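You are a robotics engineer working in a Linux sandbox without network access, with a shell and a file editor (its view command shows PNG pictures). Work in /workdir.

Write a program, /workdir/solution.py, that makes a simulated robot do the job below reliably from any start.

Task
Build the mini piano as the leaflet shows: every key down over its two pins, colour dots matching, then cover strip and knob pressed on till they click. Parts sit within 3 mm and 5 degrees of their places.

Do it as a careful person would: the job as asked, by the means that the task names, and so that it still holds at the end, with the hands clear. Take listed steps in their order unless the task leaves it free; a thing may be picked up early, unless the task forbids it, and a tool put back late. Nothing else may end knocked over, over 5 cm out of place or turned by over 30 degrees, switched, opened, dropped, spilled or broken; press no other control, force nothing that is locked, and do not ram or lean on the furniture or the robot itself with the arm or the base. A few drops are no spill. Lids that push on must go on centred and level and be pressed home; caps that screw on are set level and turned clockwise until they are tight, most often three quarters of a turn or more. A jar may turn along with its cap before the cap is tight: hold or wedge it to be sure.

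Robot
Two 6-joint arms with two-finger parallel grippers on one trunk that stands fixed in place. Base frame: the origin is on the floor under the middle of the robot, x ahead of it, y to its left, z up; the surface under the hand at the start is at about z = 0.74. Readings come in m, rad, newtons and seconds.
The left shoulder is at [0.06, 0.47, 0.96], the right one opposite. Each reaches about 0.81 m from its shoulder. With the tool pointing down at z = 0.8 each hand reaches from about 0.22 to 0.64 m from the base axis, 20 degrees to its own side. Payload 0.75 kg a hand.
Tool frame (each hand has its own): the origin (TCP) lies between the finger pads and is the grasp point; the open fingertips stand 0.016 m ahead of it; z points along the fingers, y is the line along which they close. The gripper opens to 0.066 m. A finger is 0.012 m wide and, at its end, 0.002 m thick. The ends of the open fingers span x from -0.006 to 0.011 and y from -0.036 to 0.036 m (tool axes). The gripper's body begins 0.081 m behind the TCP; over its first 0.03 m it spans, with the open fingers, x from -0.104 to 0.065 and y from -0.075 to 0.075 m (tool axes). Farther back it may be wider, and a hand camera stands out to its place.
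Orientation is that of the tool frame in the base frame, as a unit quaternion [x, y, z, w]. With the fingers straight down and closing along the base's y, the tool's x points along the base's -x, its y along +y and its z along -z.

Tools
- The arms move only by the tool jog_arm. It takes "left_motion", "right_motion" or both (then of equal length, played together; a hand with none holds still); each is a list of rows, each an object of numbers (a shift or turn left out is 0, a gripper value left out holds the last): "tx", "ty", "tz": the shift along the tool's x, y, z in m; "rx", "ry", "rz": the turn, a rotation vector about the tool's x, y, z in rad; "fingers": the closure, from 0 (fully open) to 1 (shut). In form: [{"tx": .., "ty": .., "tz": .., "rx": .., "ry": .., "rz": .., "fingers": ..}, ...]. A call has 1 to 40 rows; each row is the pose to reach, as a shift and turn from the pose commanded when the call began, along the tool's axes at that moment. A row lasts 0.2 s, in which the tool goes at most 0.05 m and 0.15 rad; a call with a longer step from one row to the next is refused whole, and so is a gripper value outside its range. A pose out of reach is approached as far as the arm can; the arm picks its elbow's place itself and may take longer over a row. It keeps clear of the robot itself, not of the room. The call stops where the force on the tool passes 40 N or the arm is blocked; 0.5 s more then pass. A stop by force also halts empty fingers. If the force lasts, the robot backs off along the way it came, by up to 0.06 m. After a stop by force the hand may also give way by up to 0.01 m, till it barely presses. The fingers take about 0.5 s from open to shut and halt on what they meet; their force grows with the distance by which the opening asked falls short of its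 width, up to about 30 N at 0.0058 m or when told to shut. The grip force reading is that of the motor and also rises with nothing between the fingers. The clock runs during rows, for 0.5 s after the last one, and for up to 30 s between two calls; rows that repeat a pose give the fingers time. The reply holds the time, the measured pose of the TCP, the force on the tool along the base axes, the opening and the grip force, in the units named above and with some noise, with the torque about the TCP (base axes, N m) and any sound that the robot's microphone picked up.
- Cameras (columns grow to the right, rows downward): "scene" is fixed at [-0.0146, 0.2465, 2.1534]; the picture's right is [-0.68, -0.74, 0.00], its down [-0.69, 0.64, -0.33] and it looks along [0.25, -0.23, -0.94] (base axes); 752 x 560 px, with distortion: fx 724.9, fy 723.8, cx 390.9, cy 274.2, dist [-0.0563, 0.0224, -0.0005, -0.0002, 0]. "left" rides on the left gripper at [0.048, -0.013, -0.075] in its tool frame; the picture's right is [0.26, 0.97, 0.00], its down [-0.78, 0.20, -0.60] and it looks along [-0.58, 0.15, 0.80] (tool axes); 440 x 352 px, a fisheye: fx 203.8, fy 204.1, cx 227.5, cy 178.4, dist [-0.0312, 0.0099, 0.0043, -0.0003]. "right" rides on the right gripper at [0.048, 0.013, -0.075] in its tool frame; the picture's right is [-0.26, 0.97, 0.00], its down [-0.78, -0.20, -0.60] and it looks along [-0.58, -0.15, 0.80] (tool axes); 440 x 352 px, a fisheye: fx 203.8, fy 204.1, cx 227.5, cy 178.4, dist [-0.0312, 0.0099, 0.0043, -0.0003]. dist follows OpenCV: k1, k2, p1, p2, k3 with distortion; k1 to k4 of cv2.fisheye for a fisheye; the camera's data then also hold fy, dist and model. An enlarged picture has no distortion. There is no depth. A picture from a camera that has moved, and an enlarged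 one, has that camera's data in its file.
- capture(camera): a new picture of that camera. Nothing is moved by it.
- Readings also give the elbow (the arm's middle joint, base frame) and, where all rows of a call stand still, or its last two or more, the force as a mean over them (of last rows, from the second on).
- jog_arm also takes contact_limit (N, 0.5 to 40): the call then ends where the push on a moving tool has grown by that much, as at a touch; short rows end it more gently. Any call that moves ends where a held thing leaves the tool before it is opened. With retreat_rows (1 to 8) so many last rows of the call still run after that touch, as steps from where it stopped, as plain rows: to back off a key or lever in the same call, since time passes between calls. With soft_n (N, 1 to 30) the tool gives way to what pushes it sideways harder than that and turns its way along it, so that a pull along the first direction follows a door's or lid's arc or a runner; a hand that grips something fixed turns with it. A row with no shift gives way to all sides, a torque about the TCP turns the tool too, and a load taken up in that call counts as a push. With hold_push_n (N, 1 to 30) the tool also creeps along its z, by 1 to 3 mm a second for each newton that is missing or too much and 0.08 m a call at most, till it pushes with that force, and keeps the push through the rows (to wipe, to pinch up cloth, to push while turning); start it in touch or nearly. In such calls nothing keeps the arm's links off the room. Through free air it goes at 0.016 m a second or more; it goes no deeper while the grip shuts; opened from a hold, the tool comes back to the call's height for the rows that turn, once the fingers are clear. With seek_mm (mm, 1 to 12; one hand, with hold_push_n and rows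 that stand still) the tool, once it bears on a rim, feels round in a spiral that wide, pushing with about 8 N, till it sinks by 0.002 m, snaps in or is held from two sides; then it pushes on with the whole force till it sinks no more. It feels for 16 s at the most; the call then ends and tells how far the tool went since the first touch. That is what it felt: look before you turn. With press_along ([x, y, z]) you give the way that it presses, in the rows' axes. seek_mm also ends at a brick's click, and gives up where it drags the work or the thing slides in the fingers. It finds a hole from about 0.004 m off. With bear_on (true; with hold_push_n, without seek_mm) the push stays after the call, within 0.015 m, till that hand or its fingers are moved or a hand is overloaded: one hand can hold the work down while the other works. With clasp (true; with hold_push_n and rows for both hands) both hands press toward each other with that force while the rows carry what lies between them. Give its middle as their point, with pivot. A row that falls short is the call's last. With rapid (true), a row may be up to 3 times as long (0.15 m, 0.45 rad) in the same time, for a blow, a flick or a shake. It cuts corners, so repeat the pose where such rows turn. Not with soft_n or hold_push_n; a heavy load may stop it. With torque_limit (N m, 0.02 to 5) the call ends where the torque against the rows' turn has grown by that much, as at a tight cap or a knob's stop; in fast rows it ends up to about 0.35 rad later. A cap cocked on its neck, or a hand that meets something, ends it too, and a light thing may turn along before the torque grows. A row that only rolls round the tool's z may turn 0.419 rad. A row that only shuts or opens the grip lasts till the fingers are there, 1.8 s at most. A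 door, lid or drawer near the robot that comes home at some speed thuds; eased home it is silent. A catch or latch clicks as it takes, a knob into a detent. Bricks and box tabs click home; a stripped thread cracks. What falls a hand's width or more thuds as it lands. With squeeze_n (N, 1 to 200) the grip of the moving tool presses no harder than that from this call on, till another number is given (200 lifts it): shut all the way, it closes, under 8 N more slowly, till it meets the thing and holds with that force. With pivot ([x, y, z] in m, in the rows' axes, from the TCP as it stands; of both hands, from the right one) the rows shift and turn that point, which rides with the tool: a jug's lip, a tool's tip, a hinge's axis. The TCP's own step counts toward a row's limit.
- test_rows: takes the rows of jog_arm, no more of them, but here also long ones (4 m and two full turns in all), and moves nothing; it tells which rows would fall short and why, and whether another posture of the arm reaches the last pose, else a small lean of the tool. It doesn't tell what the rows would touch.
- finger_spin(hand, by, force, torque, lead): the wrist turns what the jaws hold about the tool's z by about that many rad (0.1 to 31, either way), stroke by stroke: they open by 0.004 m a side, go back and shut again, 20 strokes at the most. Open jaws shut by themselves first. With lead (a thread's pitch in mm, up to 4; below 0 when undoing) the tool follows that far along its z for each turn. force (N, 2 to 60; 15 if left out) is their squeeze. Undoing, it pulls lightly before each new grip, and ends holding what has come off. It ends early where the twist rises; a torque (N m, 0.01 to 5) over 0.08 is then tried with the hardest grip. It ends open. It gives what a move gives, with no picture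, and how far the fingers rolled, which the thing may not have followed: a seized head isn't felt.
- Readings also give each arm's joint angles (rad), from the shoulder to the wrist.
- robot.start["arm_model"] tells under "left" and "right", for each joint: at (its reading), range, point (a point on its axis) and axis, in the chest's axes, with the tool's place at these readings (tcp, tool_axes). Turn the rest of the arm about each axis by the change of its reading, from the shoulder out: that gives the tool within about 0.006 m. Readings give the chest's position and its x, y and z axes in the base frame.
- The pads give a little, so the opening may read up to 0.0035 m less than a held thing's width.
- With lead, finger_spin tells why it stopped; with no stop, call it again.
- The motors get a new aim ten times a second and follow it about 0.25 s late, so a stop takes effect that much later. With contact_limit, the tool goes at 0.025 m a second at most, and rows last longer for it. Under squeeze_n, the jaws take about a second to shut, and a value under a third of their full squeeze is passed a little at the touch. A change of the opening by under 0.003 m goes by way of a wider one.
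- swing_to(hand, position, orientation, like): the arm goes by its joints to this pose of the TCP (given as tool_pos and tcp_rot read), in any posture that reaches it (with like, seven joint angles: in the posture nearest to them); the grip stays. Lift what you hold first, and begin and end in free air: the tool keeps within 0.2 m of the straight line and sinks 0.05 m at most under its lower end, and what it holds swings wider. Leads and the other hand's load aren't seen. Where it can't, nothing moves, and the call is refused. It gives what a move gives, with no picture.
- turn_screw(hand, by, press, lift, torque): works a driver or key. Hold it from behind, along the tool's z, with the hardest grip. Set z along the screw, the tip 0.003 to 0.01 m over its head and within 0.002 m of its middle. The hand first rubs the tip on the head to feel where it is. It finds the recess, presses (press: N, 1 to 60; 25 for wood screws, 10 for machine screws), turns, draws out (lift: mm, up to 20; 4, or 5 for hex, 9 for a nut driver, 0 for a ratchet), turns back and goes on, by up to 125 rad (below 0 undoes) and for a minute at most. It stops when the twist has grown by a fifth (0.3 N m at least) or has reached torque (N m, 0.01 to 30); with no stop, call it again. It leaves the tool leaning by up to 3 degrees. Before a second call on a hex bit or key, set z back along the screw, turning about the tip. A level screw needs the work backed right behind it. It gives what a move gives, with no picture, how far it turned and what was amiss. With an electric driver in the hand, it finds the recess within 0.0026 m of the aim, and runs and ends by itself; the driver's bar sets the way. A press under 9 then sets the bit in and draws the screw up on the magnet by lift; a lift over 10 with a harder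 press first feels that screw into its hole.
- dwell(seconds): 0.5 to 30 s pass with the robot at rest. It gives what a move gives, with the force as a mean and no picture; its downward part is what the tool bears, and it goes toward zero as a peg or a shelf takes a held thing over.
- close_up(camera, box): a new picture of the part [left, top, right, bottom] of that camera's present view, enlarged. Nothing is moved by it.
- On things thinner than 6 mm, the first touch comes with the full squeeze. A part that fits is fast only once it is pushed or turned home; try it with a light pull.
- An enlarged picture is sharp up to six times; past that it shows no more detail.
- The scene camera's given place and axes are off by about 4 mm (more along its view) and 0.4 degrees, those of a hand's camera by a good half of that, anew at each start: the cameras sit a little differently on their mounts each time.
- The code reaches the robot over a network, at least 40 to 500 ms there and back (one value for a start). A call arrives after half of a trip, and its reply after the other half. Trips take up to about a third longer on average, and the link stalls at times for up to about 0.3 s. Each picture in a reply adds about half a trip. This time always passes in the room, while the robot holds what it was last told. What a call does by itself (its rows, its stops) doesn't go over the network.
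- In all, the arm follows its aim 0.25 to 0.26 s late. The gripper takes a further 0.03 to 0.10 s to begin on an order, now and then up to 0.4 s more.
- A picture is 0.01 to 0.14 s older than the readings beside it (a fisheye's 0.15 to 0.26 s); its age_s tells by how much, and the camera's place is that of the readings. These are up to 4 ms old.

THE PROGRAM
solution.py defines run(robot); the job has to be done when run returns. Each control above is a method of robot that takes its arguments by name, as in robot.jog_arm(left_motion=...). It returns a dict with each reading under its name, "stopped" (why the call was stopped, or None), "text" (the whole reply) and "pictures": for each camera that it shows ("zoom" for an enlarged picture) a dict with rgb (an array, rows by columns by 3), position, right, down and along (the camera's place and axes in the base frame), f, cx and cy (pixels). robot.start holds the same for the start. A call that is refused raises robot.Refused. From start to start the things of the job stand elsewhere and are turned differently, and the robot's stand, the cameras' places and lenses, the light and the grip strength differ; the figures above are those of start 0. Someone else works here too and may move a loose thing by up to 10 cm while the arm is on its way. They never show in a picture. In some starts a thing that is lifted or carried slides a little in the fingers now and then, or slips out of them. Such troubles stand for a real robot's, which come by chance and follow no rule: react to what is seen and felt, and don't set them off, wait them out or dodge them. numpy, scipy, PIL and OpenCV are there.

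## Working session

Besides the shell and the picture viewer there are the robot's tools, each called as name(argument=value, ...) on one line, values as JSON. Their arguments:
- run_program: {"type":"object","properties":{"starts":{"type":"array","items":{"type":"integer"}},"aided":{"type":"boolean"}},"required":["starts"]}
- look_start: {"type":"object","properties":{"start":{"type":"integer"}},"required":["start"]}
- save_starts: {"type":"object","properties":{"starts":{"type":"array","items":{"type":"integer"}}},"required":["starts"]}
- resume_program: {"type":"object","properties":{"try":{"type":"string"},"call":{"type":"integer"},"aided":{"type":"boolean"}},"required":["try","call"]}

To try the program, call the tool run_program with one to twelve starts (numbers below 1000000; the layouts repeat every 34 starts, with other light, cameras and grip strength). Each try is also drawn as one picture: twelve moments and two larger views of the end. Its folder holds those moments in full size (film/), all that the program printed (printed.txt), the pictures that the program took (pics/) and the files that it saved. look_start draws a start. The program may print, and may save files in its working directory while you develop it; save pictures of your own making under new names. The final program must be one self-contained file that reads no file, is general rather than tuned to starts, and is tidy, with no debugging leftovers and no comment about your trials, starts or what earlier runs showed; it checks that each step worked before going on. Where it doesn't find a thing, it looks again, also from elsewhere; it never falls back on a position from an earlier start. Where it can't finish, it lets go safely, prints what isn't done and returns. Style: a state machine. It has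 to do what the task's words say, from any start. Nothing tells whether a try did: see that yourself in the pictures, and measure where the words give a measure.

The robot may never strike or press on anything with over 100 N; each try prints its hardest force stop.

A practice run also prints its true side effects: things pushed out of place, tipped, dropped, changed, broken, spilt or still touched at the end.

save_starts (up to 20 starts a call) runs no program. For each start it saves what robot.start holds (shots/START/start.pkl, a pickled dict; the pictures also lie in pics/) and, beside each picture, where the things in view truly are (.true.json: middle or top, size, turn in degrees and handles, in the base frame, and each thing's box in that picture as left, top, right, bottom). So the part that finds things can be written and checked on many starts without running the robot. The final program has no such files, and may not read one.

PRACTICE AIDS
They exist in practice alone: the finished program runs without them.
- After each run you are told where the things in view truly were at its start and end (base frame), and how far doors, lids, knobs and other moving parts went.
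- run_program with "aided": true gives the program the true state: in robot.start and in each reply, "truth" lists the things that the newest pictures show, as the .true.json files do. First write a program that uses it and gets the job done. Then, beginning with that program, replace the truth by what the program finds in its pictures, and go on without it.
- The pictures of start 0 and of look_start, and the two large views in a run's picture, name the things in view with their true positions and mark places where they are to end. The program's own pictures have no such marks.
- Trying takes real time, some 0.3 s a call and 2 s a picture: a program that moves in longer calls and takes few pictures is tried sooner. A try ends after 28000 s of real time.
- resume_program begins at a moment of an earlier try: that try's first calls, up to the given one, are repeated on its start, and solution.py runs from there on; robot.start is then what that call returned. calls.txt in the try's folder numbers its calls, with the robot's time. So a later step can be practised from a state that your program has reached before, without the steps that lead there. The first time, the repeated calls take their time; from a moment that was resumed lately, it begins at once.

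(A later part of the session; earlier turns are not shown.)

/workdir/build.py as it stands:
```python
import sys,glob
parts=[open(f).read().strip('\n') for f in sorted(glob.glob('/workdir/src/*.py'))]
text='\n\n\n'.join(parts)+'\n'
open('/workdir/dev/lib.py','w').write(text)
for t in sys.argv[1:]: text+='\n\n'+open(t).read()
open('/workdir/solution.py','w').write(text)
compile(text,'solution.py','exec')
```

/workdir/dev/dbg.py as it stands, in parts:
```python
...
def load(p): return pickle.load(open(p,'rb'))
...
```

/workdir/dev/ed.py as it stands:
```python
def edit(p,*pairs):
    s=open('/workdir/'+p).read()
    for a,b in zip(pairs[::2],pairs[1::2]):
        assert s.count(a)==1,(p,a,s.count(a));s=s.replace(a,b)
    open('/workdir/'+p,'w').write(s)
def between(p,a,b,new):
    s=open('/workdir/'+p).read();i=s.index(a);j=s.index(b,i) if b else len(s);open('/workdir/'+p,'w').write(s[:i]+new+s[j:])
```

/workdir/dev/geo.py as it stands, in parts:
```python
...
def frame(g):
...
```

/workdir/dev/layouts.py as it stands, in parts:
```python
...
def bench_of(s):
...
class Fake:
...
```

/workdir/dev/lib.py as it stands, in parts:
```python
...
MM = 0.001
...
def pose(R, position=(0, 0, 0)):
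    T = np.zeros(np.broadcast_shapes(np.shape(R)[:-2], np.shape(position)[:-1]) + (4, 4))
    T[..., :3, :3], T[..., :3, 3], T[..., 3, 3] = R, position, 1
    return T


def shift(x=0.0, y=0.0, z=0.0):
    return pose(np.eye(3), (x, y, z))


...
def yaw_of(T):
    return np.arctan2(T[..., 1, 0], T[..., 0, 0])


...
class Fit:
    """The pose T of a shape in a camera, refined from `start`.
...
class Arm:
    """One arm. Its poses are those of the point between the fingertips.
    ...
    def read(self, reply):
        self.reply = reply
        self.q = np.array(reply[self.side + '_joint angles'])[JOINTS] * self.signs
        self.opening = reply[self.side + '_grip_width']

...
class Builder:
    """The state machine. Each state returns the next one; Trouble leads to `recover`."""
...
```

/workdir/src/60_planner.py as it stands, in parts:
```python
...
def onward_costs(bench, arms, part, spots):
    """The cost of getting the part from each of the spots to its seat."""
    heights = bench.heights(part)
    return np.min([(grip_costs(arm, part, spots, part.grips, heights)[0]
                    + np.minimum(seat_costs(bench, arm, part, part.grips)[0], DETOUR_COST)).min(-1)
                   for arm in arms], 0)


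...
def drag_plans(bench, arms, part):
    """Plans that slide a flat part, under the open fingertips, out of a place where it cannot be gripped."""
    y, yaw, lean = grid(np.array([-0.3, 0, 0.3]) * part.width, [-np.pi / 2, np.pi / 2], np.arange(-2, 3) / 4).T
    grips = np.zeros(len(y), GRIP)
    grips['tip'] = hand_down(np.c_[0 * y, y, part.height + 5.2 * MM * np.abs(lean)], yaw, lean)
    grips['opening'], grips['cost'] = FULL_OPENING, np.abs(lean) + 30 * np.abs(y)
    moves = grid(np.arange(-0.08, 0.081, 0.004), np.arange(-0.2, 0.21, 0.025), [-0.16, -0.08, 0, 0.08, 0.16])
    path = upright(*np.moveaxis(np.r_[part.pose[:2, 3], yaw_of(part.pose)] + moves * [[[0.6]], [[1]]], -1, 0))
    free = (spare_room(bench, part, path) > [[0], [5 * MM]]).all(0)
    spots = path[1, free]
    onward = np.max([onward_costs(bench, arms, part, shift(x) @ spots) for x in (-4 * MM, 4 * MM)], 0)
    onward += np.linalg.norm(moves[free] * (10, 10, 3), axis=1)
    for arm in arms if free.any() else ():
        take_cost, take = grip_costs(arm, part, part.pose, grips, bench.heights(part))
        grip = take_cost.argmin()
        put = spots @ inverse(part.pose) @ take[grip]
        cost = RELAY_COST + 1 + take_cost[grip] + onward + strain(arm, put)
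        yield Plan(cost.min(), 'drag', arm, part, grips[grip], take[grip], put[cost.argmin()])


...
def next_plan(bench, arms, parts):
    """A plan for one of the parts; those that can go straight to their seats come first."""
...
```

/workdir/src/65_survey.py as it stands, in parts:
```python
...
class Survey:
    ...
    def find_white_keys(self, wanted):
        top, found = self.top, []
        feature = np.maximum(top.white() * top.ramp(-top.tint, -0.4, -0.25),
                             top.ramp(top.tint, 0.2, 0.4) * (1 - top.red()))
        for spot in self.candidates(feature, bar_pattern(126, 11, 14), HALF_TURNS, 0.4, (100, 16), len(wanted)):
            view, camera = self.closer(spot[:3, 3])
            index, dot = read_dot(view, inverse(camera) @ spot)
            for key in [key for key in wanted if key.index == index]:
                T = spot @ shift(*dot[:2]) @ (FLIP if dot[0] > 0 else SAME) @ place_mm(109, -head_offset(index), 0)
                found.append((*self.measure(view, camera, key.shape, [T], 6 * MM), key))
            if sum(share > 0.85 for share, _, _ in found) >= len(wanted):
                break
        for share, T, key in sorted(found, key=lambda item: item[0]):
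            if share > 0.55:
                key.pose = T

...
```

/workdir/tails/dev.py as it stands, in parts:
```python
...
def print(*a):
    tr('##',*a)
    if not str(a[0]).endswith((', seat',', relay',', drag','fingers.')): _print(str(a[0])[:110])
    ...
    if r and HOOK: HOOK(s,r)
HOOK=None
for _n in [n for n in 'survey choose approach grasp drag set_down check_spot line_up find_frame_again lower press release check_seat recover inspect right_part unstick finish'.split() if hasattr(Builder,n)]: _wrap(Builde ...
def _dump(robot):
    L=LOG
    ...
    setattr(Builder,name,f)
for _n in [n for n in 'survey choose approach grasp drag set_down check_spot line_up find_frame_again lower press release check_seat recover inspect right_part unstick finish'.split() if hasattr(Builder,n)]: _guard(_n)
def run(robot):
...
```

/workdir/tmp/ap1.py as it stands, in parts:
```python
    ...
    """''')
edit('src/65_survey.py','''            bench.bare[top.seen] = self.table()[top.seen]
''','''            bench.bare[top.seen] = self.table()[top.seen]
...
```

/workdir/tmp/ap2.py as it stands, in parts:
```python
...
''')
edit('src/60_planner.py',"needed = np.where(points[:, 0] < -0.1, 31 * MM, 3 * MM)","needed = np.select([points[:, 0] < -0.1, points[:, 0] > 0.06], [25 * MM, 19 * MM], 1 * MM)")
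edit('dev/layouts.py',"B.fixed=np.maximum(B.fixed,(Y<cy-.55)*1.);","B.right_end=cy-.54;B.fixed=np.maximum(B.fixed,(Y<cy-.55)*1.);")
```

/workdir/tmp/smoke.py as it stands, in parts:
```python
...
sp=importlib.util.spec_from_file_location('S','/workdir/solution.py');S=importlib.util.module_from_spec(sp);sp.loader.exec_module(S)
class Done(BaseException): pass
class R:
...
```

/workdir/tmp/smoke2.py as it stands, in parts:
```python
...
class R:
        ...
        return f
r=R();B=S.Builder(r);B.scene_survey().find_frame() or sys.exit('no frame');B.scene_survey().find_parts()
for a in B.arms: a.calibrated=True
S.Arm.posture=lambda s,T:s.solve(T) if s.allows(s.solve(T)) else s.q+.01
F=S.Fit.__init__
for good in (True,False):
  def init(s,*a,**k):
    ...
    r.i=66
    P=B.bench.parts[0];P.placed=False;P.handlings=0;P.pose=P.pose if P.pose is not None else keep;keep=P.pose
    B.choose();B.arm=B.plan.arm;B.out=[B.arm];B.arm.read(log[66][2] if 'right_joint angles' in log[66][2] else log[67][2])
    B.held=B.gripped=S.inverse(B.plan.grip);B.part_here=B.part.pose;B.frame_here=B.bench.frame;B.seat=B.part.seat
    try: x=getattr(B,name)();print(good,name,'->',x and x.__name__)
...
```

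```bash
cd /workdir && python3 - <<'E'
import sys; sys.path.insert(0,'/workdir/dev')
from ed import *
edit('src/60_planner.py',"onward = np.max([onward_costs(bench, arms, part, shift(x) @ spots) for x in (-4 * MM, 4 * MM)], 0)","onward = np.max([onward_costs(bench, arms, part, shift(x * MM) @ spots) for x in (-4, -2, 0, 2, 4)], 0)")
E
python3 build.py tails/dev.py; cat > tmp/x.py <<'E'
import sys,time; sys.path.insert(0,'/workdir/dev')
from layouts import *
for s in map(int,sys.argv[1:]):
    B=bench_of(s);R=Fake(load('shots/%d/start.pkl'%s));arms=[Arm(R,'right'),Arm(R,'left')]
    for p in B.parts[:13]: p.placed=True
    p=B.parts[13]
    print(s,'frame',B.frame[:2,3]*1e3)
    for k in range(3):
        t0=time.time();P=next_plan(B,arms,[p])
        print(' at',p.pose[:2,3]*1e3,'yaw %.2f'%yaw_of(p.pose),P and (P.way,P.cost),time.time()-t0);p.pose=P.goal
        if P.way=='seat': break
E
python3 tmp/x.py 22 24 0; grep -n -A1 "cover strip: " runs/020_start56/trace.txt runs/020_start58/trace.txt | cut -c1-220
```

```text
22 frame [419.5 -97. ]
 at [217. -82.] yaw 1.71 ('drag', np.float64(5.560076615641765)) 1.8444411754608154
 at [ 249. -232.] yaw 1.63 ('seat', np.float64(0.005149532678237745)) 0.02389240264892578
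24 frame [ 419.5 -147. ]
 at [ 201. -147.] yaw 1.59 ('drag', np.float64(5.740326595764323)) 1.8517124652862549
 at [ 249. -297.] yaw 1.59 ('seat', np.float64(0.09)) 0.022748231887817383
0 frame [ 419.5 -197. ]
 at [ 237. -185.] yaw 1.62 ('relay', np.float64(5.23881306841353)) 2.424787998199463
 at [274.  13.] yaw -2.09 ('seat', np.float64(0.0)) 0.022321462631225586
runs/020_start56/trace.txt:613:[543] 997s ## cover strip: right arm, drag
runs/020_start56/trace.txt-614-[543] 997s -> approach cost 6.2 grip [ 0.   0.  19.3] z [-0.   2.5 -9.7] x 1.0 src [222.5 -81.1] goal [ 270.5 -256.1]
--
runs/020_start56/trace.txt:622:[555] 1031s ## cover strip: right arm, seat
runs/020_start56/trace.txt-623-[555] 1031s -> approach cost 0.0 grip [0.  0.  9.5] z [  0.  -0. -10.] x 1.0 src [ 271.8 -243.4] goal [429.  -96.5]
--
runs/020_start56/trace.txt:626:[557] 1036s ## cover strip: right arm, seat
runs/020_start56/trace.txt-627-[557] 1036s -> approach cost 0.7 grip [ 0.   0.  11.1] z [-3.  -0.  -9.6] x 1.0 src [ 271.2 -228.6] goal [429.  -96.5]
--
runs/020_start58/trace.txt:658:[610] 1122s ## cover strip: right arm, drag
runs/020_start58/trace.txt-659-[610] 1122s -> approach cost 6.1 grip [ 0.   0.  19.3] z [-0.   2.5 -9.7] x 1.0 src [ 192.4 -149.7] goal [ 248.4 -299.7]
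--
runs/020_start58/trace.txt:667:[622] 1150s ## cover strip: right arm, seat
runs/020_start58/trace.txt-668-[622] 1150s -> approach cost 0.9 grip [ 0.   0.  11.1] z [-3.  -0.  -9.6] x 1.0 src [ 251.3 -280. ] goal [ 415.5 -150.1]
```

```bash
cd /workdir && export OMP_NUM_THREADS=1 && (timeout 550 python3 tmp/det3.py 24 28 3 7 12 19 33 21 > tmp/p1.txt 2>&1 & (timeout 550 python3 tmp/smoke.py 019_start4 200; grep -c CRASH tmp/smoke/trace.txt; python3 tmp/smoke2.py grasp drag set_down put_back check_spot line_up find_frame_again lower press release check_seat recover finish) > tmp/p2.txt 2>&1; wait; cat tmp/p1.txt tmp/p2.txt)
```

```text
24 [-0.4  3.   2.6] X734:0.99 pin0.96 blu1.00 gre0.74 tea0.78 pur0.77 ora1.00 red0.74 yel0.77 X186:0.24 X188:0.18 X186:0.14 X186:0.14 X188:0.21 X190:0.21 X186:0.24 X190:0.30 cov0.66 kno1.00 bla0.94 bla0.94 bla0.96 bla0.88 bla0.91 17s
    bla4 bla3 bla3 bla3 bla3 red3 ora3 yel5 gre4 tea3 blu3 pur4 pin3 cov6 kno5
28 [-9.7  1.2 -2.8] X734:0.95 pin0.14 blu0.92 ora0.99 tea0.99 X186:0.21 X188:0.20 cov0.99 kno1.00 bla0.84 X520:0.42 bla0.90 X520:0.17 X520:0.21 bla0.30 bla0.86 X520:0.21 X520:0.09 bla0.18 X520:0.15 X520:0.21 19s
    bla7 bla6 bla- bla- bla- red- ora6 yel- gre- tea8 blu7 pur- pin- cov8 kno10
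3 [ 4.3 -0.9 -2.7] X734:1.00 pin0.95 blu0.74 gre0.74 yel0.73 ora0.97 pur0.73 red0.73 X186:0.19 X186:0.15 X186:0.13 X186:0.16 tea1.00 X188:0.24 X186:0.18 bla0.21 X188:0.22 X186:0.17 cov0.99 kno1.00 bla0.92 bla0.95 bla0.93 bla0.95 bla0.85 20s
    bla5 bla4 bla3 bla3 bla5 red4 ora3 yel5 gre4 tea3 blu5 pur4 pin3 cov5 kno4
7 [-10.7   0.6  -3.4] X734:0.94 blu0.74 pur0.95 tea0.96 gre0.73 red0.74 yel0.74 ora0.97 X186:0.26 X186:0.13 X190:0.13 X190:0.23 X186:0.14 X190:0.13 X186:0.24 X190:0.19 X190:0.12 X188:0.20 X190:0.27 cov1.00 kno0.85 bla0.96 bla0.91 bla0.83 bla0.94 X520:0.29 X520:0.52 bla0.90 20s
    bla9 bla9 bla11 bla11 bla11 red9 ora12 yel10 gre10 tea11 blu9 pur9 pin- cov11 kno11
12 [-7.3  0.5 -4.1] X734:0.91 pin1.00 pur0.73 blu0.74 tea0.96 yel0.73 gre0.74 ora0.96 red0.75 X186:0.18 X190:0.39 X186:0.18 X186:0.15 X190:0.18 X186:0.21 X190:0.20 X190:0.21 X188:0.18 cov1.00 kno0.98 bla0.94 bla0.96 bla0.90 bla0.82 bla0.98 18s
    bla4 bla5 bla7 bla7 bla93 red5 ora8 yel4 gre5 tea9 blu6 pur6 pin9 cov9 kno7
19 [ 4.7 -9.9  3.4] X734:1.00 tea0.77 pin0.96 gre0.72 blu0.74 pur0.96 yel0.92 ora0.99 red0.75 X186:0.14 X188:0.49 X186:0.19 X190:0.15 bla0.20 X188:0.18 cov0.95 X48:0.44 X48:0.62 X48:0.40 X48:0.46 bla0.86 bla0.71 bla0.92 bla0.90 bla0.69 X520:0.24 X520:0.50 X520:0.20 X520:0.42 X520:0.44 X520:0.26 X520:0.24 18s
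    bla14 bla11 bla9 bla9 bla- red13 ora9 yel12 gre14 tea9 blu12 pur11 pin10 cov11 kno-
33 [-8.4  0.4  1.3] X734:1.00 gre0.74 pin0.76 pur0.74 blu0.76 red0.73 yel0.77 ora0.97 X186:0.20 X186:0.15 tea0.99 X186:0.15 X186:0.16 X186:0.21 X190:0.09 X190:0.20 X188:0.17 cov1.00 kno1.00 bla0.97 bla0.91 bla0.90 bla0.91 X520:0.18 X520:0.56 X520:0.38 X520:0.26 X520:0.19 X520:0.16 X520:0.22 X520:0.70 20s
    bla9 bla9 bla8 bla8 bla- red8 ora8 yel9 gre9 tea8 blu8 pur9 pin8 cov9 kno9
21 [5.6 3.3 2.2] X734:1.00 pin1.00 gre0.75 pur0.76 blu0.73 red0.76 ora1.00 yel0.80 X186:0.16 X186:0.16 X186:0.14 X186:0.14 X190:0.17 X190:0.19 X188:0.21 X190:0.13 cov1.00 kno1.00 bla0.98 bla0.86 bla0.94 bla0.85 X520:0.38 X520:0.31 pur0.42 red0.33 X520:0.29 yel0.27 blu0.46 X520:0.22 20s
    bla7 bla6 bla7 bla8 bla- red5 ora7 yel7 gre6 tea- blu5 pur7 pin6 cov7 kno8
Trouble in survey: the right arm does not get to where it is sent
Trouble in recover: the right arm does not get to where it is sent
Trouble in recover: the right arm does not get to where it is sent
Trouble in recover: the right arm does not get to where it is sent
Trouble in recover: the right arm does not get to where it is sent
Trouble in recover: the right arm does not get to where it is sent
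Trouble in recover: the right arm does not get to where it is sent
Trouble in recover: the right arm does not get to where it is sent
Trouble in survey: the right arm does not get to where it is sent
Trouble in recover: the right arm does not get to where it is sent
Trouble in recover: the right arm does not get to where it is sent
Trouble in survey: the right arm does not get to where it is sent
Not fitted: black key, black key, black key, black key, black key, red key, orange key, yellow key, green key,
t 298 cpu 57 calls 158 mem 349
0
no frame
```

```bash
cd /workdir && python3 - <<'E'
import sys; sys.path.insert(0,'/workdir/dev')
from ed import *
edit('src/65_survey.py',"if sum(share > 0.85 for share, _, _ in found)","if sum(share > 0.7 for share, _, _ in found)")
edit('tmp/smoke.py',"class Done(BaseException): pass","S.MOST_MISS=9\nclass Done(BaseException): pass")
edit('tmp/smoke2.py',"r=R();B=S.Builder(r);","S.MOST_MISS=9\nr=R();B=S.Builder(r)\nfor e in log:\n    if e[0]=='capture': break\n    [a.read(e[2]) for a in B.arms]\n",
 "B.held=B.gripped=","B.taken=B.arm.q;B.held=B.gripped=")
edit('tails/dev.py',"""'survey choose approach grasp drag set_down check_spot line_up find_frame_again lower press release check_seat recover inspect right_part unstick finish'.split() if hasattr(Builder,n)]: _wrap""","""STATES if hasattr(Builder,n)]: _wrap""",
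"""'survey choose approach grasp drag set_down check_spot line_up find_frame_again lower press release check_seat recover inspect right_part unstick finish'.split() if hasattr(Builder,n)]: _guard""","""STATES if hasattr(Builder,n)]: _guard""",
"HOOK=None\n","HOOK=None\nSTATES='survey choose approach grasp drag set_down put_back check_spot line_up find_frame_again lower press release check_seat recover inspect right_part unstick finish'.split()\n")
E
python3 build.py tails/dev.py; export OMP_NUM_THREADS=1;  (timeout 550 python3 tmp/smoke.py 019_start4 200 > tmp/p1.txt 2>&1;  grep -c CRASH tmp/smoke/trace.txt >> tmp/p1.txt;  grep -E "tips|cal " tmp/smoke/trace.txt | head >> tmp/p1.txt) & (python3 tmp/smoke2.py grasp drag set_down put_back check_spot line_up find_frame_again lower press release check_seat recover finish) > tmp/p2.txt 2>&1; wait; cat tmp/p1.txt tmp/p2.txt
```

```text
Trouble in survey: the right hand does not see the frame
smoke done
0
[66] 94s  tips True [-0.2  2.  -0.1  1.1  0.1 -2.2]
[69] 107s  tips True [ 0.  -0.  -0.   0.4  0.1 -1. ]
[72] 124s  tips False [ 0.  0. -0.  0.  0.  0.]
[74] 126s  tips False [ 0.  0. -0.  0.  0.  0.]
[98] 170s  tips True [ 2.3  1.1 -5.4 -0.7  0.4  0.9]
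[102] 178s  tips False [ 0. -0.  0.  0.  0.  0.]
[104] 181s  tips False [ 0. -0.  0.  0.  0.  0.]
[107] 199s  tips False [ 0. -0.  0.  0.  0.  0.]
[107] 199s  cal 0.83 [  1.1  -1.4  -7.7 -14.4  12.1   1.6] -> [ 0.1  0.  -0.1 -0.2  0.5  0. ]
[107] 199s  cal 0.83 [ 0.4  0.2 -0.3 -3.7  1.5  1.1] -> [ 0.2  0.1 -0.2 -2.1  0.9  0.5]
True grasp Trouble the fingers do not get down round the black key
True drag -> check_spot
True set_down -> check_spot
True put_back -> check_spot
Traceback (most recent call last):
  File "/workdir/tmp/smoke2.py", line 34, in <module>
    B.choose();B.arm=B.plan.arm;B.out=[B.arm];B.arm.read(log[66][2] if 'right_joint angles' in log[66][2] else log[67][2])
                     ^^^^^^^^^^
AttributeError: 'NoneType' object has no attribute 'arm'
```

```bash
cd /workdir && python3 - <<'E'
import sys; sys.path.insert(0,'/workdir/dev')
from ed import *
edit('tmp/smoke2.py',"P.pose=P.pose if P.pose is not None else keep;keep=P.pose","[setattr(p,'pose',k) for p,k in zip(B.bench.parts,keep)];B.bench.frame=FR;B.part=None","F=S.Fit.__init__\n","F=S.Fit.__init__;keep=[p.pose for p in B.bench.parts];FR=B.bench.frame\n")
E
export OMP_NUM_THREADS=1; (timeout 560 python3 tmp/plan1.py 0 1 2 4 5 8 9 10 11 13 14 15 16 18 19 20 21 22 23 24 25 27 29 30 31 32 33 > tmp/p1.txt 2>&1) & (python3 tmp/smoke2.py put_back check_spot line_up find_frame_again lower press release check_seat recover finish) > tmp/p2.txt 2>&1; wait; cat tmp/p1.txt tmp/p2.txt
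```

```text
0 19 9s Lr:yel4 Lr:gre3 Lr:pur3 Rr:cov5/0.2,0.0
1 22 14s Lr:bla3 Lr:bla4 Lr:bla5 Lr:red3 Lr:yel4 Lr:gre3 Lr:pur4
2 20 14s Lr:bla4 Lr:bla3 Lr:yel3 Lr:gre3 Lr:pur5
4 22 13s Lr:bla4 Lr:bla4 Rr:bla6/0.3,0.0 Lr:red3 Lr:yel4 Lr:gre3 Lr:pur4
5 19 10s Lr:bla4 Lr:bla6/0.1,0.0 Lr:yel4 Lr:gre3
8 22 14s Lr:bla4 Lr:bla3 Lr:bla5 Rr:bla5/0.3,0.0 Lr:yel4 Lr:gre3 Lr:pur4
9 22 12s Ls:bla3 Lr:bla4 Lr:bla6/0.3,0.0 Ls:red1 Rr:ora5/0.1,0.0 Lr:yel4 Lr:gre4 Lr:blu4 Lr:pur4
10 20 9s Ls:bla1 Lr:bla3 Lr:bla4 Ls:red0 Ls:yel1 Lr:gre4 Lr:blu3 Lr:pur3
11 18 7s Lr:bla4 Lr:yel4 Rr:blu3
13 21 12s Lr:bla4 Lr:bla3 Lr:bla4 Lr:yel4 Lr:gre3 Lr:pur4
14 21 8s Lr:bla4 Lr:bla4 Ls:red3 Lr:yel4 Lr:gre3 Lr:blu3 Lr:pur3
15 21 8s Lr:bla8/0.4,0.0 Lr:bla4 Lr:bla4 Ls:red1 Lr:yel4 Lr:gre4 Lr:pur4
16 20 6s Ls:bla2 Lr:bla4 Lr:bla4 Ls:red1 Lr:yel4 Lr:gre4 Lr:pur4
18 21 14s Lr:bla4 Lr:bla3 Rr:bla5/0.3,0.0 Lr:yel6 Lr:gre3 Lr:pur4
19 20 7s Ls:bla2 Lr:bla4 Rr:bla5/0.1,0.0 Ls:red1 Lr:yel6/0.1,0.0 Lr:gre3 Lr:pur7/0.0,0.2
20 21 12s Lr:bla5 Lr:bla4 Rr:bla4/0.1,0.0 Lr:yel4 Lr:gre3 Lr:pur4
21 22 13s Lr:bla4 Lr:bla4 Lr:bla6/0.1,0.0 Lr:red3 Lr:yel4 Lr:gre3 Lr:pur5
22 19 8s Ls:bla0 Ls:bla1 Lr:bla5 Ls:red0 Ls:yel0 Lr:gre3 Lr:pur3 Rd:cov6
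23 22 9s Lr:bla4 Lr:bla4 Lr:bla4 Lr:red4 Lr:yel4 Lr:gre3 Lr:pur6/0.3,0.0
24 22 10s Ls:bla2 Lr:bla4 Lr:bla4 Ls:red1 Lr:yel4 Lr:gre3 Lr:blu4/0.1,0.0 Lr:pur3 Rd:cov6
25 21 10s Lr:bla4 Lr:bla6/0.3,0.0 Rr:bla6/0.4,0.0 Lr:yel4 Lr:gre4 Lr:pur4
27 21 8s Lr:bla4 Lr:bla4 Lr:bla5 Lr:yel4 Lr:gre3 Lr:pur4
29 20 8s Ls:bla3 Lr:bla4 Lr:bla4 Ls:red1 Lr:yel5 Lr:gre3 Lr:pur4
30 22 12s Ls:bla3 Lr:bla5 Lr:bla5 Ls:red1 Rr:ora5/0.1,0.0 Lr:yel4 Lr:gre4 Lr:blu3 Lr:pur4
31 19 7s Lr:bla4 Lr:bla4 Ls:red1 Lr:yel4 Lr:pur4
32 22 15s Lr:bla4 Lr:bla4 Lr:bla3 Lr:yel3 Lr:gre3 Lr:blu4/0.1,0.0 Lr:pur5
33 20 13s Lr:bla4 Lr:bla5 Lr:yel4 Lr:gre3 Lr:pur4
mem 336.208
True put_back -> check_spot
True check_spot -> choose
True line_up -> lower
True find_frame_again -> line_up
True lower Trouble the black key does not go over its pins
True press Trouble the black key does not click
True release -> check_seat
The black key is not down on its seat.
True check_seat -> grasp
True recover -> set_down
True finish -> None
False put_back -> check_spot
False check_spot -> survey
False line_up -> set_down
False find_frame_again -> set_down
False lower Trouble the black key is not to be seen in the fingers
False press Trouble the black key does not click
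False release -> check_seat
The black key is not down on its seat.
False check_seat -> survey
False recover -> set_down
False finish -> None
```

```bash
cd /workdir
python3 build.py tails/dev.py && grep -c "right_end" solution.py && ls runs | tail -2; df -h /workdir | tail -1
```

```text
5
020_start58
020_start62
/dev/vda        252G  3.8G   78G   5% /
```

run_program(starts=[71,75,78,46,40,60,68,49])

```text
start 71: the program ran to its end; ended at 1367 s after 717 calls; force stops 0; side effects: none; picture: runs/021_start71/film.png
truly, at the start (base frame, m): red-dot piano key middle [0.404, 0.162, 0.748], turned -94.0 degrees; orange-dot piano key middle [0.512, -0.361, 0.748], turned 97.0 degrees; yellow-dot piano key middle [0.443, 0.247, 0.748], turned -99.0 degrees; green-dot piano key middle [0.588, 0.286, 0.748], turned -31.0 degrees; teal-dot piano key middle [0.445, -0.479, 0.748], turned 140.0 degrees; blue-dot piano key middle [0.415, 0.096, 0.748], turned -85.0 degrees; purple-dot piano key middle [0.608, 0.185, 0.748], turned -86.0 degrees; pink-dot piano key middle [0.349, -0.365, 0.748], turned -87.0 degrees; black piano key middle [0.288, 0.168, 0.753], turned 164.0 degrees; black piano key middle [0.617, 0.081, 0.753], turned 18.0 degrees; black piano key middle [0.618, -0.019, 0.753], turned -123.0 degrees; black piano key middle [0.33, -0.249, 0.753], turned -29.0 degrees; black piano key middle [0.618, -0.166, 0.753], turned -8.0 degrees; cover strip middle [0.305, -0.06, 0.749], turned -89.0 degrees; volume knob middle [0.564, -0.287, 0.749], turned 142.0 degrees; piano frame middle [0.463, -0.082, 0.768], turned -90.0 degrees
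truly, at the end (base frame, m): red-dot piano key middle [0.464, -0.014, 0.768], turned -90.0 degrees; orange-dot piano key middle [0.464, -0.037, 0.768], turned -90.0 degrees; yellow-dot piano key middle [0.464, -0.06, 0.768], turned -90.0 degrees; green-dot piano key middle [0.464, -0.084, 0.768], turned -90.0 degrees; teal-dot piano key middle [0.464, -0.108, 0.768], turned -90.0 degrees; blue-dot piano key middle [0.463, -0.131, 0.768], turned -90.0 degrees; purple-dot piano key middle [0.464, -0.155, 0.768], turned -90.0 degrees; pink-dot piano key middle [0.464, -0.178, 0.768], turned -90.0 degrees; black piano key middle [0.484, -0.023, 0.773], turned -90.0 degrees; black piano key middle [0.484, -0.051, 0.773], turned -90.0 degrees; black piano key middle [0.485, -0.092, 0.773], turned -90.0 degrees; black piano key middle [0.484, -0.146, 0.773], turned -90.0 degrees; black piano key middle [0.484, -0.119, 0.773], turned -90.0 degrees; cover strip middle [0.523, -0.096, 0.787], turned -90.0 degrees; volume knob middle [0.431, 0.023, 0.795], turned -156.0 degrees; brown mailer right front ear middle [0.322, 0.56, 0.741], turned to -0.0 degrees (shut 90.0, open 0.0)
truly, parts that move: brown mailer right front ear turns from 90 (shut) to 0 (open) degrees: -0 at the start, -0 to -0 on the way, -0 at the end
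Trouble in grasp: the fingers do not get down round the black key
Trouble in lower: the black key is not to be seen in the fingers
Trouble in grasp: the fingers do not get down round the black key
Trouble in press: the knob does not click
The piano is built.
t 1367 cpu 181 calls 717 mem 317

start 75: the program ran to its end; ended at 1195 s after 579 calls; force stops 0; side effects: none; picture: runs/021_start75/film.png
truly, at the start (base frame, m): red-dot piano key middle [0.339, 0.16, 0.748], turned -90.0 degrees; orange-dot piano key middle [0.621, -0.418, 0.748], turned -95.0 degrees; yellow-dot piano key middle [0.639, 0.242, 0.748], turned 87.0 degrees; green-dot piano key middle [0.336, 0.255, 0.748], turned -155.0 degrees; teal-dot piano key middle [0.46, -0.358, 0.748], turned -94.0 degrees; blue-dot piano key middle [0.359, 0.1, 0.748], turned -81.0 degrees; purple-dot piano key middle [0.447, 0.306, 0.748], turned -22.0 degrees; pink-dot piano key middle [0.375, -0.48, 0.748], turned 42.0 degrees; black piano key middle [0.667, 0.199, 0.753], turned -94.0 degrees; black piano key middle [0.516, 0.134, 0.753], turned 115.0 degrees; black piano key middle [0.588, -0.026, 0.753], turned -155.0 degrees; black piano key middle [0.367, -0.281, 0.753], turned 70.0 degrees; black piano key middle [0.484, -0.302, 0.753], turned 77.0 degrees; cover strip middle [0.309, -0.1, 0.749], turned -82.0 degrees; volume knob middle [0.621, -0.18, 0.749], turned 91.0 degrees; memory stick box middle [0.335, 0.365, 0.748], turned -8.0 degrees
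truly, at the end (base frame, m): red-dot piano key middle [0.464, -0.015, 0.768], turned -90.0 degrees; orange-dot piano key middle [0.463, -0.038, 0.768], turned -91.0 degrees; yellow-dot piano key middle [0.464, -0.062, 0.768], turned -90.0 degrees; green-dot piano key middle [0.463, -0.085, 0.768], turned -90.0 degrees; teal-dot piano key middle [0.463, -0.108, 0.768], turned -90.0 degrees; blue-dot piano key middle [0.463, -0.132, 0.768], turned -90.0 degrees; purple-dot piano key middle [0.463, -0.155, 0.768], turned -90.0 degrees; pink-dot piano key middle [0.463, -0.179, 0.768], turned -90.0 degrees; black piano key middle [0.484, -0.024, 0.773], turned -90.0 degrees; black piano key middle [0.484, -0.052, 0.773], turned -90.0 degrees; black piano key middle [0.484, -0.094, 0.773], turned -90.0 degrees; black piano key middle [0.484, -0.12, 0.773], turned -91.0 degrees; black piano key middle [0.484, -0.147, 0.773], turned -90.0 degrees; cover strip middle [0.523, -0.097, 0.787], turned 90.0 degrees; volume knob middle [0.43, 0.022, 0.795], turned 116.0 degrees; brown mailer right front ear middle [0.322, 0.56, 0.741], turned to -0.0 degrees (shut 90.0, open 0.0)
truly, parts that move: brown mailer right front ear turns from 90 (shut) to 0 (open) degrees: -0 at the start, -0 to -0 on the way, -0 at the end
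The piano is built.
t 1194 cpu 172 calls 579 mem 323

start 78: the program ran to its end; ended at 1382 s after 609 calls; force stops 0; side effects: none; picture: runs/021_start78/film.png
truly, at the start (base frame, m): red-dot piano key middle [0.298, 0.159, 0.748], turned -93.0 degrees; orange-dot piano key middle [0.434, -0.386, 0.748], turned 19.0 degrees; yellow-dot piano key middle [0.664, 0.302, 0.748], turned -125.0 degrees; green-dot piano key middle [0.372, 0.279, 0.748], turned -105.0 degrees; teal-dot piano key middle [0.256, -0.182, 0.748], turned 23.0 degrees; blue-dot piano key middle [0.309, 0.094, 0.748], turned -94.0 degrees; purple-dot piano key middle [0.482, 0.143, 0.748], turned -90.0 degrees; pink-dot piano key middle [0.302, -0.381, 0.748], turned -57.0 degrees; black piano key middle [0.308, 0.21, 0.753], turned -98.0 degrees; black piano key middle [0.45, 0.107, 0.753], turned -88.0 degrees; black piano key middle [0.508, 0.261, 0.753], turned 49.0 degrees; black piano key middle [0.373, -0.261, 0.753], turned 101.0 degrees; black piano key middle [0.624, -0.391, 0.753], turned -72.0 degrees; cover strip middle [0.564, -0.16, 0.749], turned 88.0 degrees; volume knob middle [0.552, -0.33, 0.749], turned -15.0 degrees; piano frame middle [0.413, -0.082, 0.768], turned -90.0 degrees
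truly, at the end (base frame, m): red-dot piano key middle [0.412, -0.015, 0.768], turned -90.0 degrees; orange-dot piano key middle [0.412, -0.038, 0.768], turned -90.0 degrees; yellow-dot piano key middle [0.412, -0.062, 0.768], turned -90.0 degrees; green-dot piano key middle [0.411, -0.086, 0.768], turned -90.0 degrees; teal-dot piano key middle [0.411, -0.109, 0.768], turned -90.0 degrees; blue-dot piano key middle [0.411, -0.133, 0.768], turned -91.0 degrees; purple-dot piano key middle [0.411, -0.157, 0.768], turned -90.0 degrees; pink-dot piano key middle [0.412, -0.18, 0.768], turned -90.0 degrees; black piano key middle [0.432, -0.053, 0.773], turned -90.0 degrees; black piano key middle [0.432, -0.094, 0.773], turned -90.0 degrees; black piano key middle [0.432, -0.024, 0.773], turned -90.0 degrees; black piano key middle [0.432, -0.121, 0.773], turned -90.0 degrees; black piano key middle [0.432, -0.148, 0.773], turned -91.0 degrees; cover strip middle [0.471, -0.098, 0.787], turned 90.0 degrees; volume knob middle [0.379, 0.022, 0.795], turned 16.0 degrees; brown mailer right inner wall middle [0.365, 0.463, 0.741], turned to 0.0 degrees (shut 90.0, open 0.0)
truly, parts that move: brown mailer right inner wall turns from 90 (shut) to 0 (open) degrees: 0 at the start, 0 to 0 on the way, 0 at the end
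Trouble in press: the knob does not click
The piano is built.
t 1382 cpu 159 calls 609 mem 314

start 46: the program ran to its end; ended at 669 s after 284 calls; force stops 0; side effects: none; picture: runs/021_start46/film.png
truly, at the start (base frame, m): red-dot piano key middle [0.369, 0.153, 0.748], turned -92.0 degrees; orange-dot piano key middle [0.528, -0.353, 0.748], turned -80.0 degrees; yellow-dot piano key middle [0.539, 0.252, 0.748], turned -90.0 degrees; green-dot piano key middle [0.376, 0.275, 0.748], turned -79.0 degrees; teal-dot piano key middle [0.297, -0.427, 0.748], turned 169.0 degrees; blue-dot piano key middle [0.339, 0.092, 0.748], turned -99.0 degrees; purple-dot piano key middle [0.597, 0.144, 0.748], turned 15.0 degrees; pink-dot piano key middle [0.604, -0.461, 0.748], turned -44.0 degrees; black piano key middle [0.441, 0.2, 0.753], turned -97.0 degrees; black piano key middle [0.7, 0.322, 0.753], turned -34.0 degrees; black piano key middle [0.638, -0.059, 0.753], turned -177.0 degrees; black piano key middle [0.52, -0.269, 0.753], turned -52.0 degrees; black piano key middle [0.391, -0.424, 0.753], turned -125.0 degrees; cover strip middle [0.314, -0.147, 0.749], turned -95.0 degrees; volume knob middle [0.584, -0.119, 0.749], turned 115.0 degrees; memory stick box middle [0.335, 0.365, 0.748], turned -8.0 degrees
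truly, at the end (base frame, m): red-dot piano key middle [0.464, -0.014, 0.768], turned -90.0 degrees; orange-dot piano key middle [0.463, -0.038, 0.768], turned -90.0 degrees; yellow-dot piano key middle [0.539, 0.252, 0.748], turned -90.0 degrees; green-dot piano key middle [0.376, 0.275, 0.748], turned -79.0 degrees; teal-dot piano key middle [0.297, -0.427, 0.748], turned 169.0 degrees; blue-dot piano key middle [0.339, 0.092, 0.748], turned -99.0 degrees; purple-dot piano key middle [0.597, 0.144, 0.748], turned 15.0 degrees; pink-dot piano key middle [0.604, -0.461, 0.748], turned -44.0 degrees; black piano key middle [0.484, -0.052, 0.773], turned -91.0 degrees; black piano key middle [0.484, -0.024, 0.773], turned -91.0 degrees; black piano key middle [0.484, -0.093, 0.773], turned -90.0 degrees; black piano key middle [0.484, -0.121, 0.773], turned -90.0 degrees; black piano key middle [0.484, -0.147, 0.773], turned -90.0 degrees; cover strip middle [0.314, -0.147, 0.749], turned -95.0 degrees; volume knob middle [0.584, -0.119, 0.749], turned 115.0 degrees; brown mailer right front ear middle [0.322, 0.56, 0.741], turned to -0.0 degrees (shut 90.0, open 0.0)
truly, parts that move: brown mailer right front ear turns from 90 (shut) to 0 (open) degrees: -0 at the start, -0 to -0 on the way, -0 at the end
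Not fitted: yellow key, green key, teal key, blue key, purple key, pink key, cover strip, knob.
t 660 cpu 93 calls 284 mem 321

start 40: the program ran to its end; ended at 1072 s after 600 calls; force stops 0; side effects: none; picture: runs/021_start40/film.png
truly, at the start (base frame, m): red-dot piano key middle [0.368, 0.049, 0.748], turned -97.0 degrees; orange-dot piano key middle [0.465, -0.529, 0.748], turned 179.0 degrees; yellow-dot piano key middle [0.641, 0.116, 0.748], turned -19.0 degrees; green-dot piano key middle [0.339, 0.165, 0.748], turned -106.0 degrees; teal-dot piano key middle [0.34, -0.444, 0.748], turned -93.0 degrees; blue-dot piano key middle [0.361, -0.018, 0.748], turned -85.0 degrees; purple-dot piano key middle [0.552, 0.008, 0.748], turned -94.0 degrees; pink-dot piano key middle [0.475, -0.369, 0.748], turned -65.0 degrees; black piano key middle [0.519, 0.136, 0.753], turned -117.0 degrees; black piano key middle [0.595, -0.131, 0.753], turned 24.0 degrees; black piano key middle [0.492, 0.232, 0.753], turned 26.0 degrees; black piano key middle [0.343, -0.546, 0.753], turned -143.0 degrees; black piano key middle [0.571, -0.355, 0.753], turned 180.0 degrees; cover strip middle [0.33, -0.248, 0.749], turned -94.0 degrees; volume knob middle [0.52, -0.446, 0.749], turned 28.0 degrees; piano frame middle [0.463, -0.182, 0.768], turned -90.0 degrees
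truly, at the end (base frame, m): red-dot piano key middle [0.461, -0.115, 0.768], turned -90.0 degrees; orange-dot piano key middle [0.46, -0.138, 0.768], turned -91.0 degrees; yellow-dot piano key middle [0.46, -0.162, 0.768], turned -91.0 degrees; green-dot piano key middle [0.46, -0.185, 0.768], turned -91.0 degrees; teal-dot piano key middle [0.459, -0.208, 0.768], turned -91.0 degrees; blue-dot piano key middle [0.459, -0.232, 0.768], turned -90.0 degrees; purple-dot piano key middle [0.459, -0.256, 0.768], turned -91.0 degrees; pink-dot piano key middle [0.459, -0.279, 0.768], turned -91.0 degrees; black piano key middle [0.481, -0.153, 0.773], turned -90.0 degrees; black piano key middle [0.48, -0.194, 0.773], turned -90.0 degrees; black piano key middle [0.481, -0.124, 0.773], turned -90.0 degrees; black piano key middle [0.48, -0.248, 0.773], turned -90.0 degrees; black piano key middle [0.48, -0.22, 0.773], turned -91.0 degrees; cover strip middle [0.52, -0.198, 0.787], turned -90.0 degrees; volume knob middle [0.427, -0.078, 0.795], turned -17.0 degrees; brown mailer right front ear middle [0.322, 0.46, 0.741], turned to -0.0 degrees (shut 90.0, open 0.0)
truly, parts that move: brown mailer right front ear turns from 90 (shut) to 0 (open) degrees: -0 at the start, -0 to -0 on the way, -0 at the end
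The piano is built.
t 1072 cpu 180 calls 600 mem 334

start 60: the program ran to its end; ended at 1208 s after 572 calls; force stops 0; side effects: none; picture: runs/021_start60/film.png
truly, at the start (base frame, m): red-dot piano key middle [0.356, 0.151, 0.748], turned -99.0 degrees; orange-dot piano key middle [0.646, -0.305, 0.748], turned 11.0 degrees; yellow-dot piano key middle [0.722, 0.261, 0.748], turned -171.0 degrees; green-dot piano key middle [0.357, 0.271, 0.748], turned -89.0 degrees; teal-dot piano key middle [0.517, -0.28, 0.748], turned -71.0 degrees; blue-dot piano key middle [0.37, 0.093, 0.748], turned -90.0 degrees; purple-dot piano key middle [0.503, 0.172, 0.748], turned -157.0 degrees; pink-dot piano key middle [0.457, -0.505, 0.748], turned 103.0 degrees; black piano key middle [0.378, 0.21, 0.753], turned -94.0 degrees; black piano key middle [0.448, 0.354, 0.753], turned -19.0 degrees; black piano key middle [0.626, 0.197, 0.753], turned -74.0 degrees; black piano key middle [0.346, -0.249, 0.753], turned 92.0 degrees; black piano key middle [0.462, -0.368, 0.753], turned 82.0 degrees; cover strip middle [0.34, -0.091, 0.749], turned -87.0 degrees; volume knob middle [0.345, -0.398, 0.749], turned -16.0 degrees; memory stick box middle [0.335, 0.365, 0.748], turned -8.0 degrees
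truly, at the end (base frame, m): red-dot piano key middle [0.464, -0.014, 0.768], turned -90.0 degrees; orange-dot piano key middle [0.463, -0.038, 0.768], turned -90.0 degrees; yellow-dot piano key middle [0.463, -0.061, 0.768], turned -90.0 degrees; green-dot piano key middle [0.463, -0.085, 0.768], turned -90.0 degrees; teal-dot piano key middle [0.464, -0.108, 0.768], turned -90.0 degrees; blue-dot piano key middle [0.463, -0.132, 0.768], turned -90.0 degrees; purple-dot piano key middle [0.464, -0.155, 0.768], turned -90.0 degrees; pink-dot piano key middle [0.464, -0.179, 0.768], turned -90.0 degrees; black piano key middle [0.484, -0.052, 0.773], turned -90.0 degrees; black piano key middle [0.484, -0.024, 0.773], turned -90.0 degrees; black piano key middle [0.484, -0.093, 0.773], turned -90.0 degrees; black piano key middle [0.484, -0.12, 0.773], turned -90.0 degrees; black piano key middle [0.484, -0.147, 0.773], turned -90.0 degrees; cover strip middle [0.523, -0.097, 0.787], turned -90.0 degrees; volume knob middle [0.43, 0.022, 0.795], turned 149.0 degrees; brown mailer right front ear middle [0.322, 0.56, 0.741], turned to -0.0 degrees (shut 90.0, open 0.0)
truly, parts that move: brown mailer right front ear turns from 90 (shut) to 0 (open) degrees: -0 at the start, -0 to -0 on the way, -0 at the end; brown mailer right wall top turns from 90 (shut) to 0 (open) degrees: 0 at the start, 0 to 0 on the way, 0 at the end
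The piano is built.
t 1208 cpu 146 calls 572 mem 331

start 68: the program ran to its end; ended at 1063 s after 544 calls; force stops 0; side effects: none; picture: runs/021_start68/film.png
truly, at the start (base frame, m): red-dot piano key middle [0.237, 0.063, 0.748], turned -82.0 degrees; orange-dot piano key middle [0.415, -0.424, 0.748], turned -96.0 degrees; yellow-dot piano key middle [0.52, 0.209, 0.748], turned 4.0 degrees; green-dot piano key middle [0.333, 0.185, 0.748], turned -98.0 degrees; teal-dot piano key middle [0.353, -0.601, 0.748], turned 135.0 degrees; blue-dot piano key middle [0.295, -0.017, 0.748], turned -82.0 degrees; purple-dot piano key middle [0.489, 0.073, 0.748], turned 79.0 degrees; pink-dot piano key middle [0.266, -0.398, 0.748], turned -55.0 degrees; black piano key middle [0.323, 0.115, 0.753], turned -79.0 degrees; black piano key middle [0.544, -0.117, 0.753], turned 18.0 degrees; black piano key middle [0.481, -0.095, 0.753], turned -164.0 degrees; black piano key middle [0.539, -0.487, 0.753], turned -117.0 degrees; black piano key middle [0.474, -0.334, 0.753], turned -86.0 degrees; cover strip middle [0.237, -0.185, 0.749], turned -87.0 degrees; volume knob middle [0.326, -0.511, 0.749], turned 125.0 degrees; piano frame middle [0.363, -0.182, 0.768], turned -90.0 degrees
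truly, at the end (base frame, m): red-dot piano key middle [0.364, -0.114, 0.768], turned -90.0 degrees; orange-dot piano key middle [0.364, -0.138, 0.768], turned -90.0 degrees; yellow-dot piano key middle [0.364, -0.161, 0.768], turned -90.0 degrees; green-dot piano key middle [0.364, -0.185, 0.768], turned -90.0 degrees; teal-dot piano key middle [0.364, -0.208, 0.768], turned -90.0 degrees; blue-dot piano key middle [0.364, -0.231, 0.768], turned -90.0 degrees; purple-dot piano key middle [0.364, -0.256, 0.768], turned -90.0 degrees; pink-dot piano key middle [0.364, -0.279, 0.768], turned -90.0 degrees; black piano key middle [0.384, -0.123, 0.773], turned -90.0 degrees; black piano key middle [0.385, -0.152, 0.773], turned -90.0 degrees; black piano key middle [0.385, -0.193, 0.773], turned -91.0 degrees; black piano key middle [0.384, -0.247, 0.773], turned -90.0 degrees; black piano key middle [0.385, -0.22, 0.773], turned -90.0 degrees; cover strip middle [0.423, -0.196, 0.787], turned -90.0 degrees; volume knob middle [0.33, -0.078, 0.795], turned 103.0 degrees; brown mailer right outer wall middle [0.315, 0.444, 0.741], turned to -0.0 degrees (shut 90.0, open 0.0)
truly, parts that move: brown mailer right outer wall turns from 90 (shut) to 0 (open) degrees: -0 at the start, -0 to -0 on the way, -0 at the end
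The piano is built.
t 1063 cpu 155 calls 544 mem 332

start 49: the program ran to its end; ended at 1076 s after 581 calls; force stops 0; side effects: none; picture: runs/021_start49/film.png
truly, at the start (base frame, m): red-dot piano key middle [0.377, 0.168, 0.748], turned -95.0 degrees; orange-dot piano key middle [0.616, -0.342, 0.748], turned -96.0 degrees; yellow-dot piano key middle [0.497, 0.299, 0.748], turned 120.0 degrees; green-dot piano key middle [0.342, 0.27, 0.748], turned -90.0 degrees; teal-dot piano key middle [0.397, -0.484, 0.748], turned 0.0 degrees; blue-dot piano key middle [0.373, 0.091, 0.748], turned -86.0 degrees; purple-dot piano key middle [0.542, 0.118, 0.748], turned -104.0 degrees; pink-dot piano key middle [0.299, -0.443, 0.748], turned -173.0 degrees; black piano key middle [0.347, 0.211, 0.753], turned -94.0 degrees; black piano key middle [0.696, 0.269, 0.753], turned -13.0 degrees; black piano key middle [0.514, 0.184, 0.753], turned -108.0 degrees; black piano key middle [0.405, -0.269, 0.753], turned -125.0 degrees; black piano key middle [0.45, -0.435, 0.753], turned 156.0 degrees; cover strip middle [0.308, -0.088, 0.749], turned 99.0 degrees; volume knob middle [0.5, -0.29, 0.749], turned -84.0 degrees; piano frame middle [0.463, -0.082, 0.768], turned -90.0 degrees
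truly, at the end (base frame, m): red-dot piano key middle [0.463, -0.014, 0.768], turned -90.0 degrees; orange-dot piano key middle [0.463, -0.038, 0.768], turned -90.0 degrees; yellow-dot piano key middle [0.463, -0.062, 0.768], turned -90.0 degrees; green-dot piano key middle [0.464, -0.085, 0.768], turned -90.0 degrees; teal-dot piano key middle [0.463, -0.109, 0.768], turned -90.0 degrees; blue-dot piano key middle [0.464, -0.132, 0.768], turned -90.0 degrees; purple-dot piano key middle [0.464, -0.156, 0.768], turned -90.0 degrees; pink-dot piano key middle [0.463, -0.179, 0.768], turned -90.0 degrees; black piano key middle [0.484, -0.052, 0.773], turned -90.0 degrees; black piano key middle [0.484, -0.024, 0.773], turned -90.0 degrees; black piano key middle [0.484, -0.093, 0.773], turned -90.0 degrees; black piano key middle [0.484, -0.12, 0.773], turned -91.0 degrees; black piano key middle [0.484, -0.147, 0.773], turned -90.0 degrees; cover strip middle [0.523, -0.097, 0.787], turned 90.0 degrees; volume knob middle [0.43, 0.022, 0.795], turned 74.0 degrees; brown mailer right front ear middle [0.322, 0.56, 0.741], turned to -0.0 degrees (shut 90.0, open 0.0)
truly, parts that move: brown mailer right front ear turns from 90 (shut) to 0 (open) degrees: -0 at the start, -0 to -0 on the way, -0 at the end
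The piano is built.
t 1076 cpu 158 calls 581 mem 334
```

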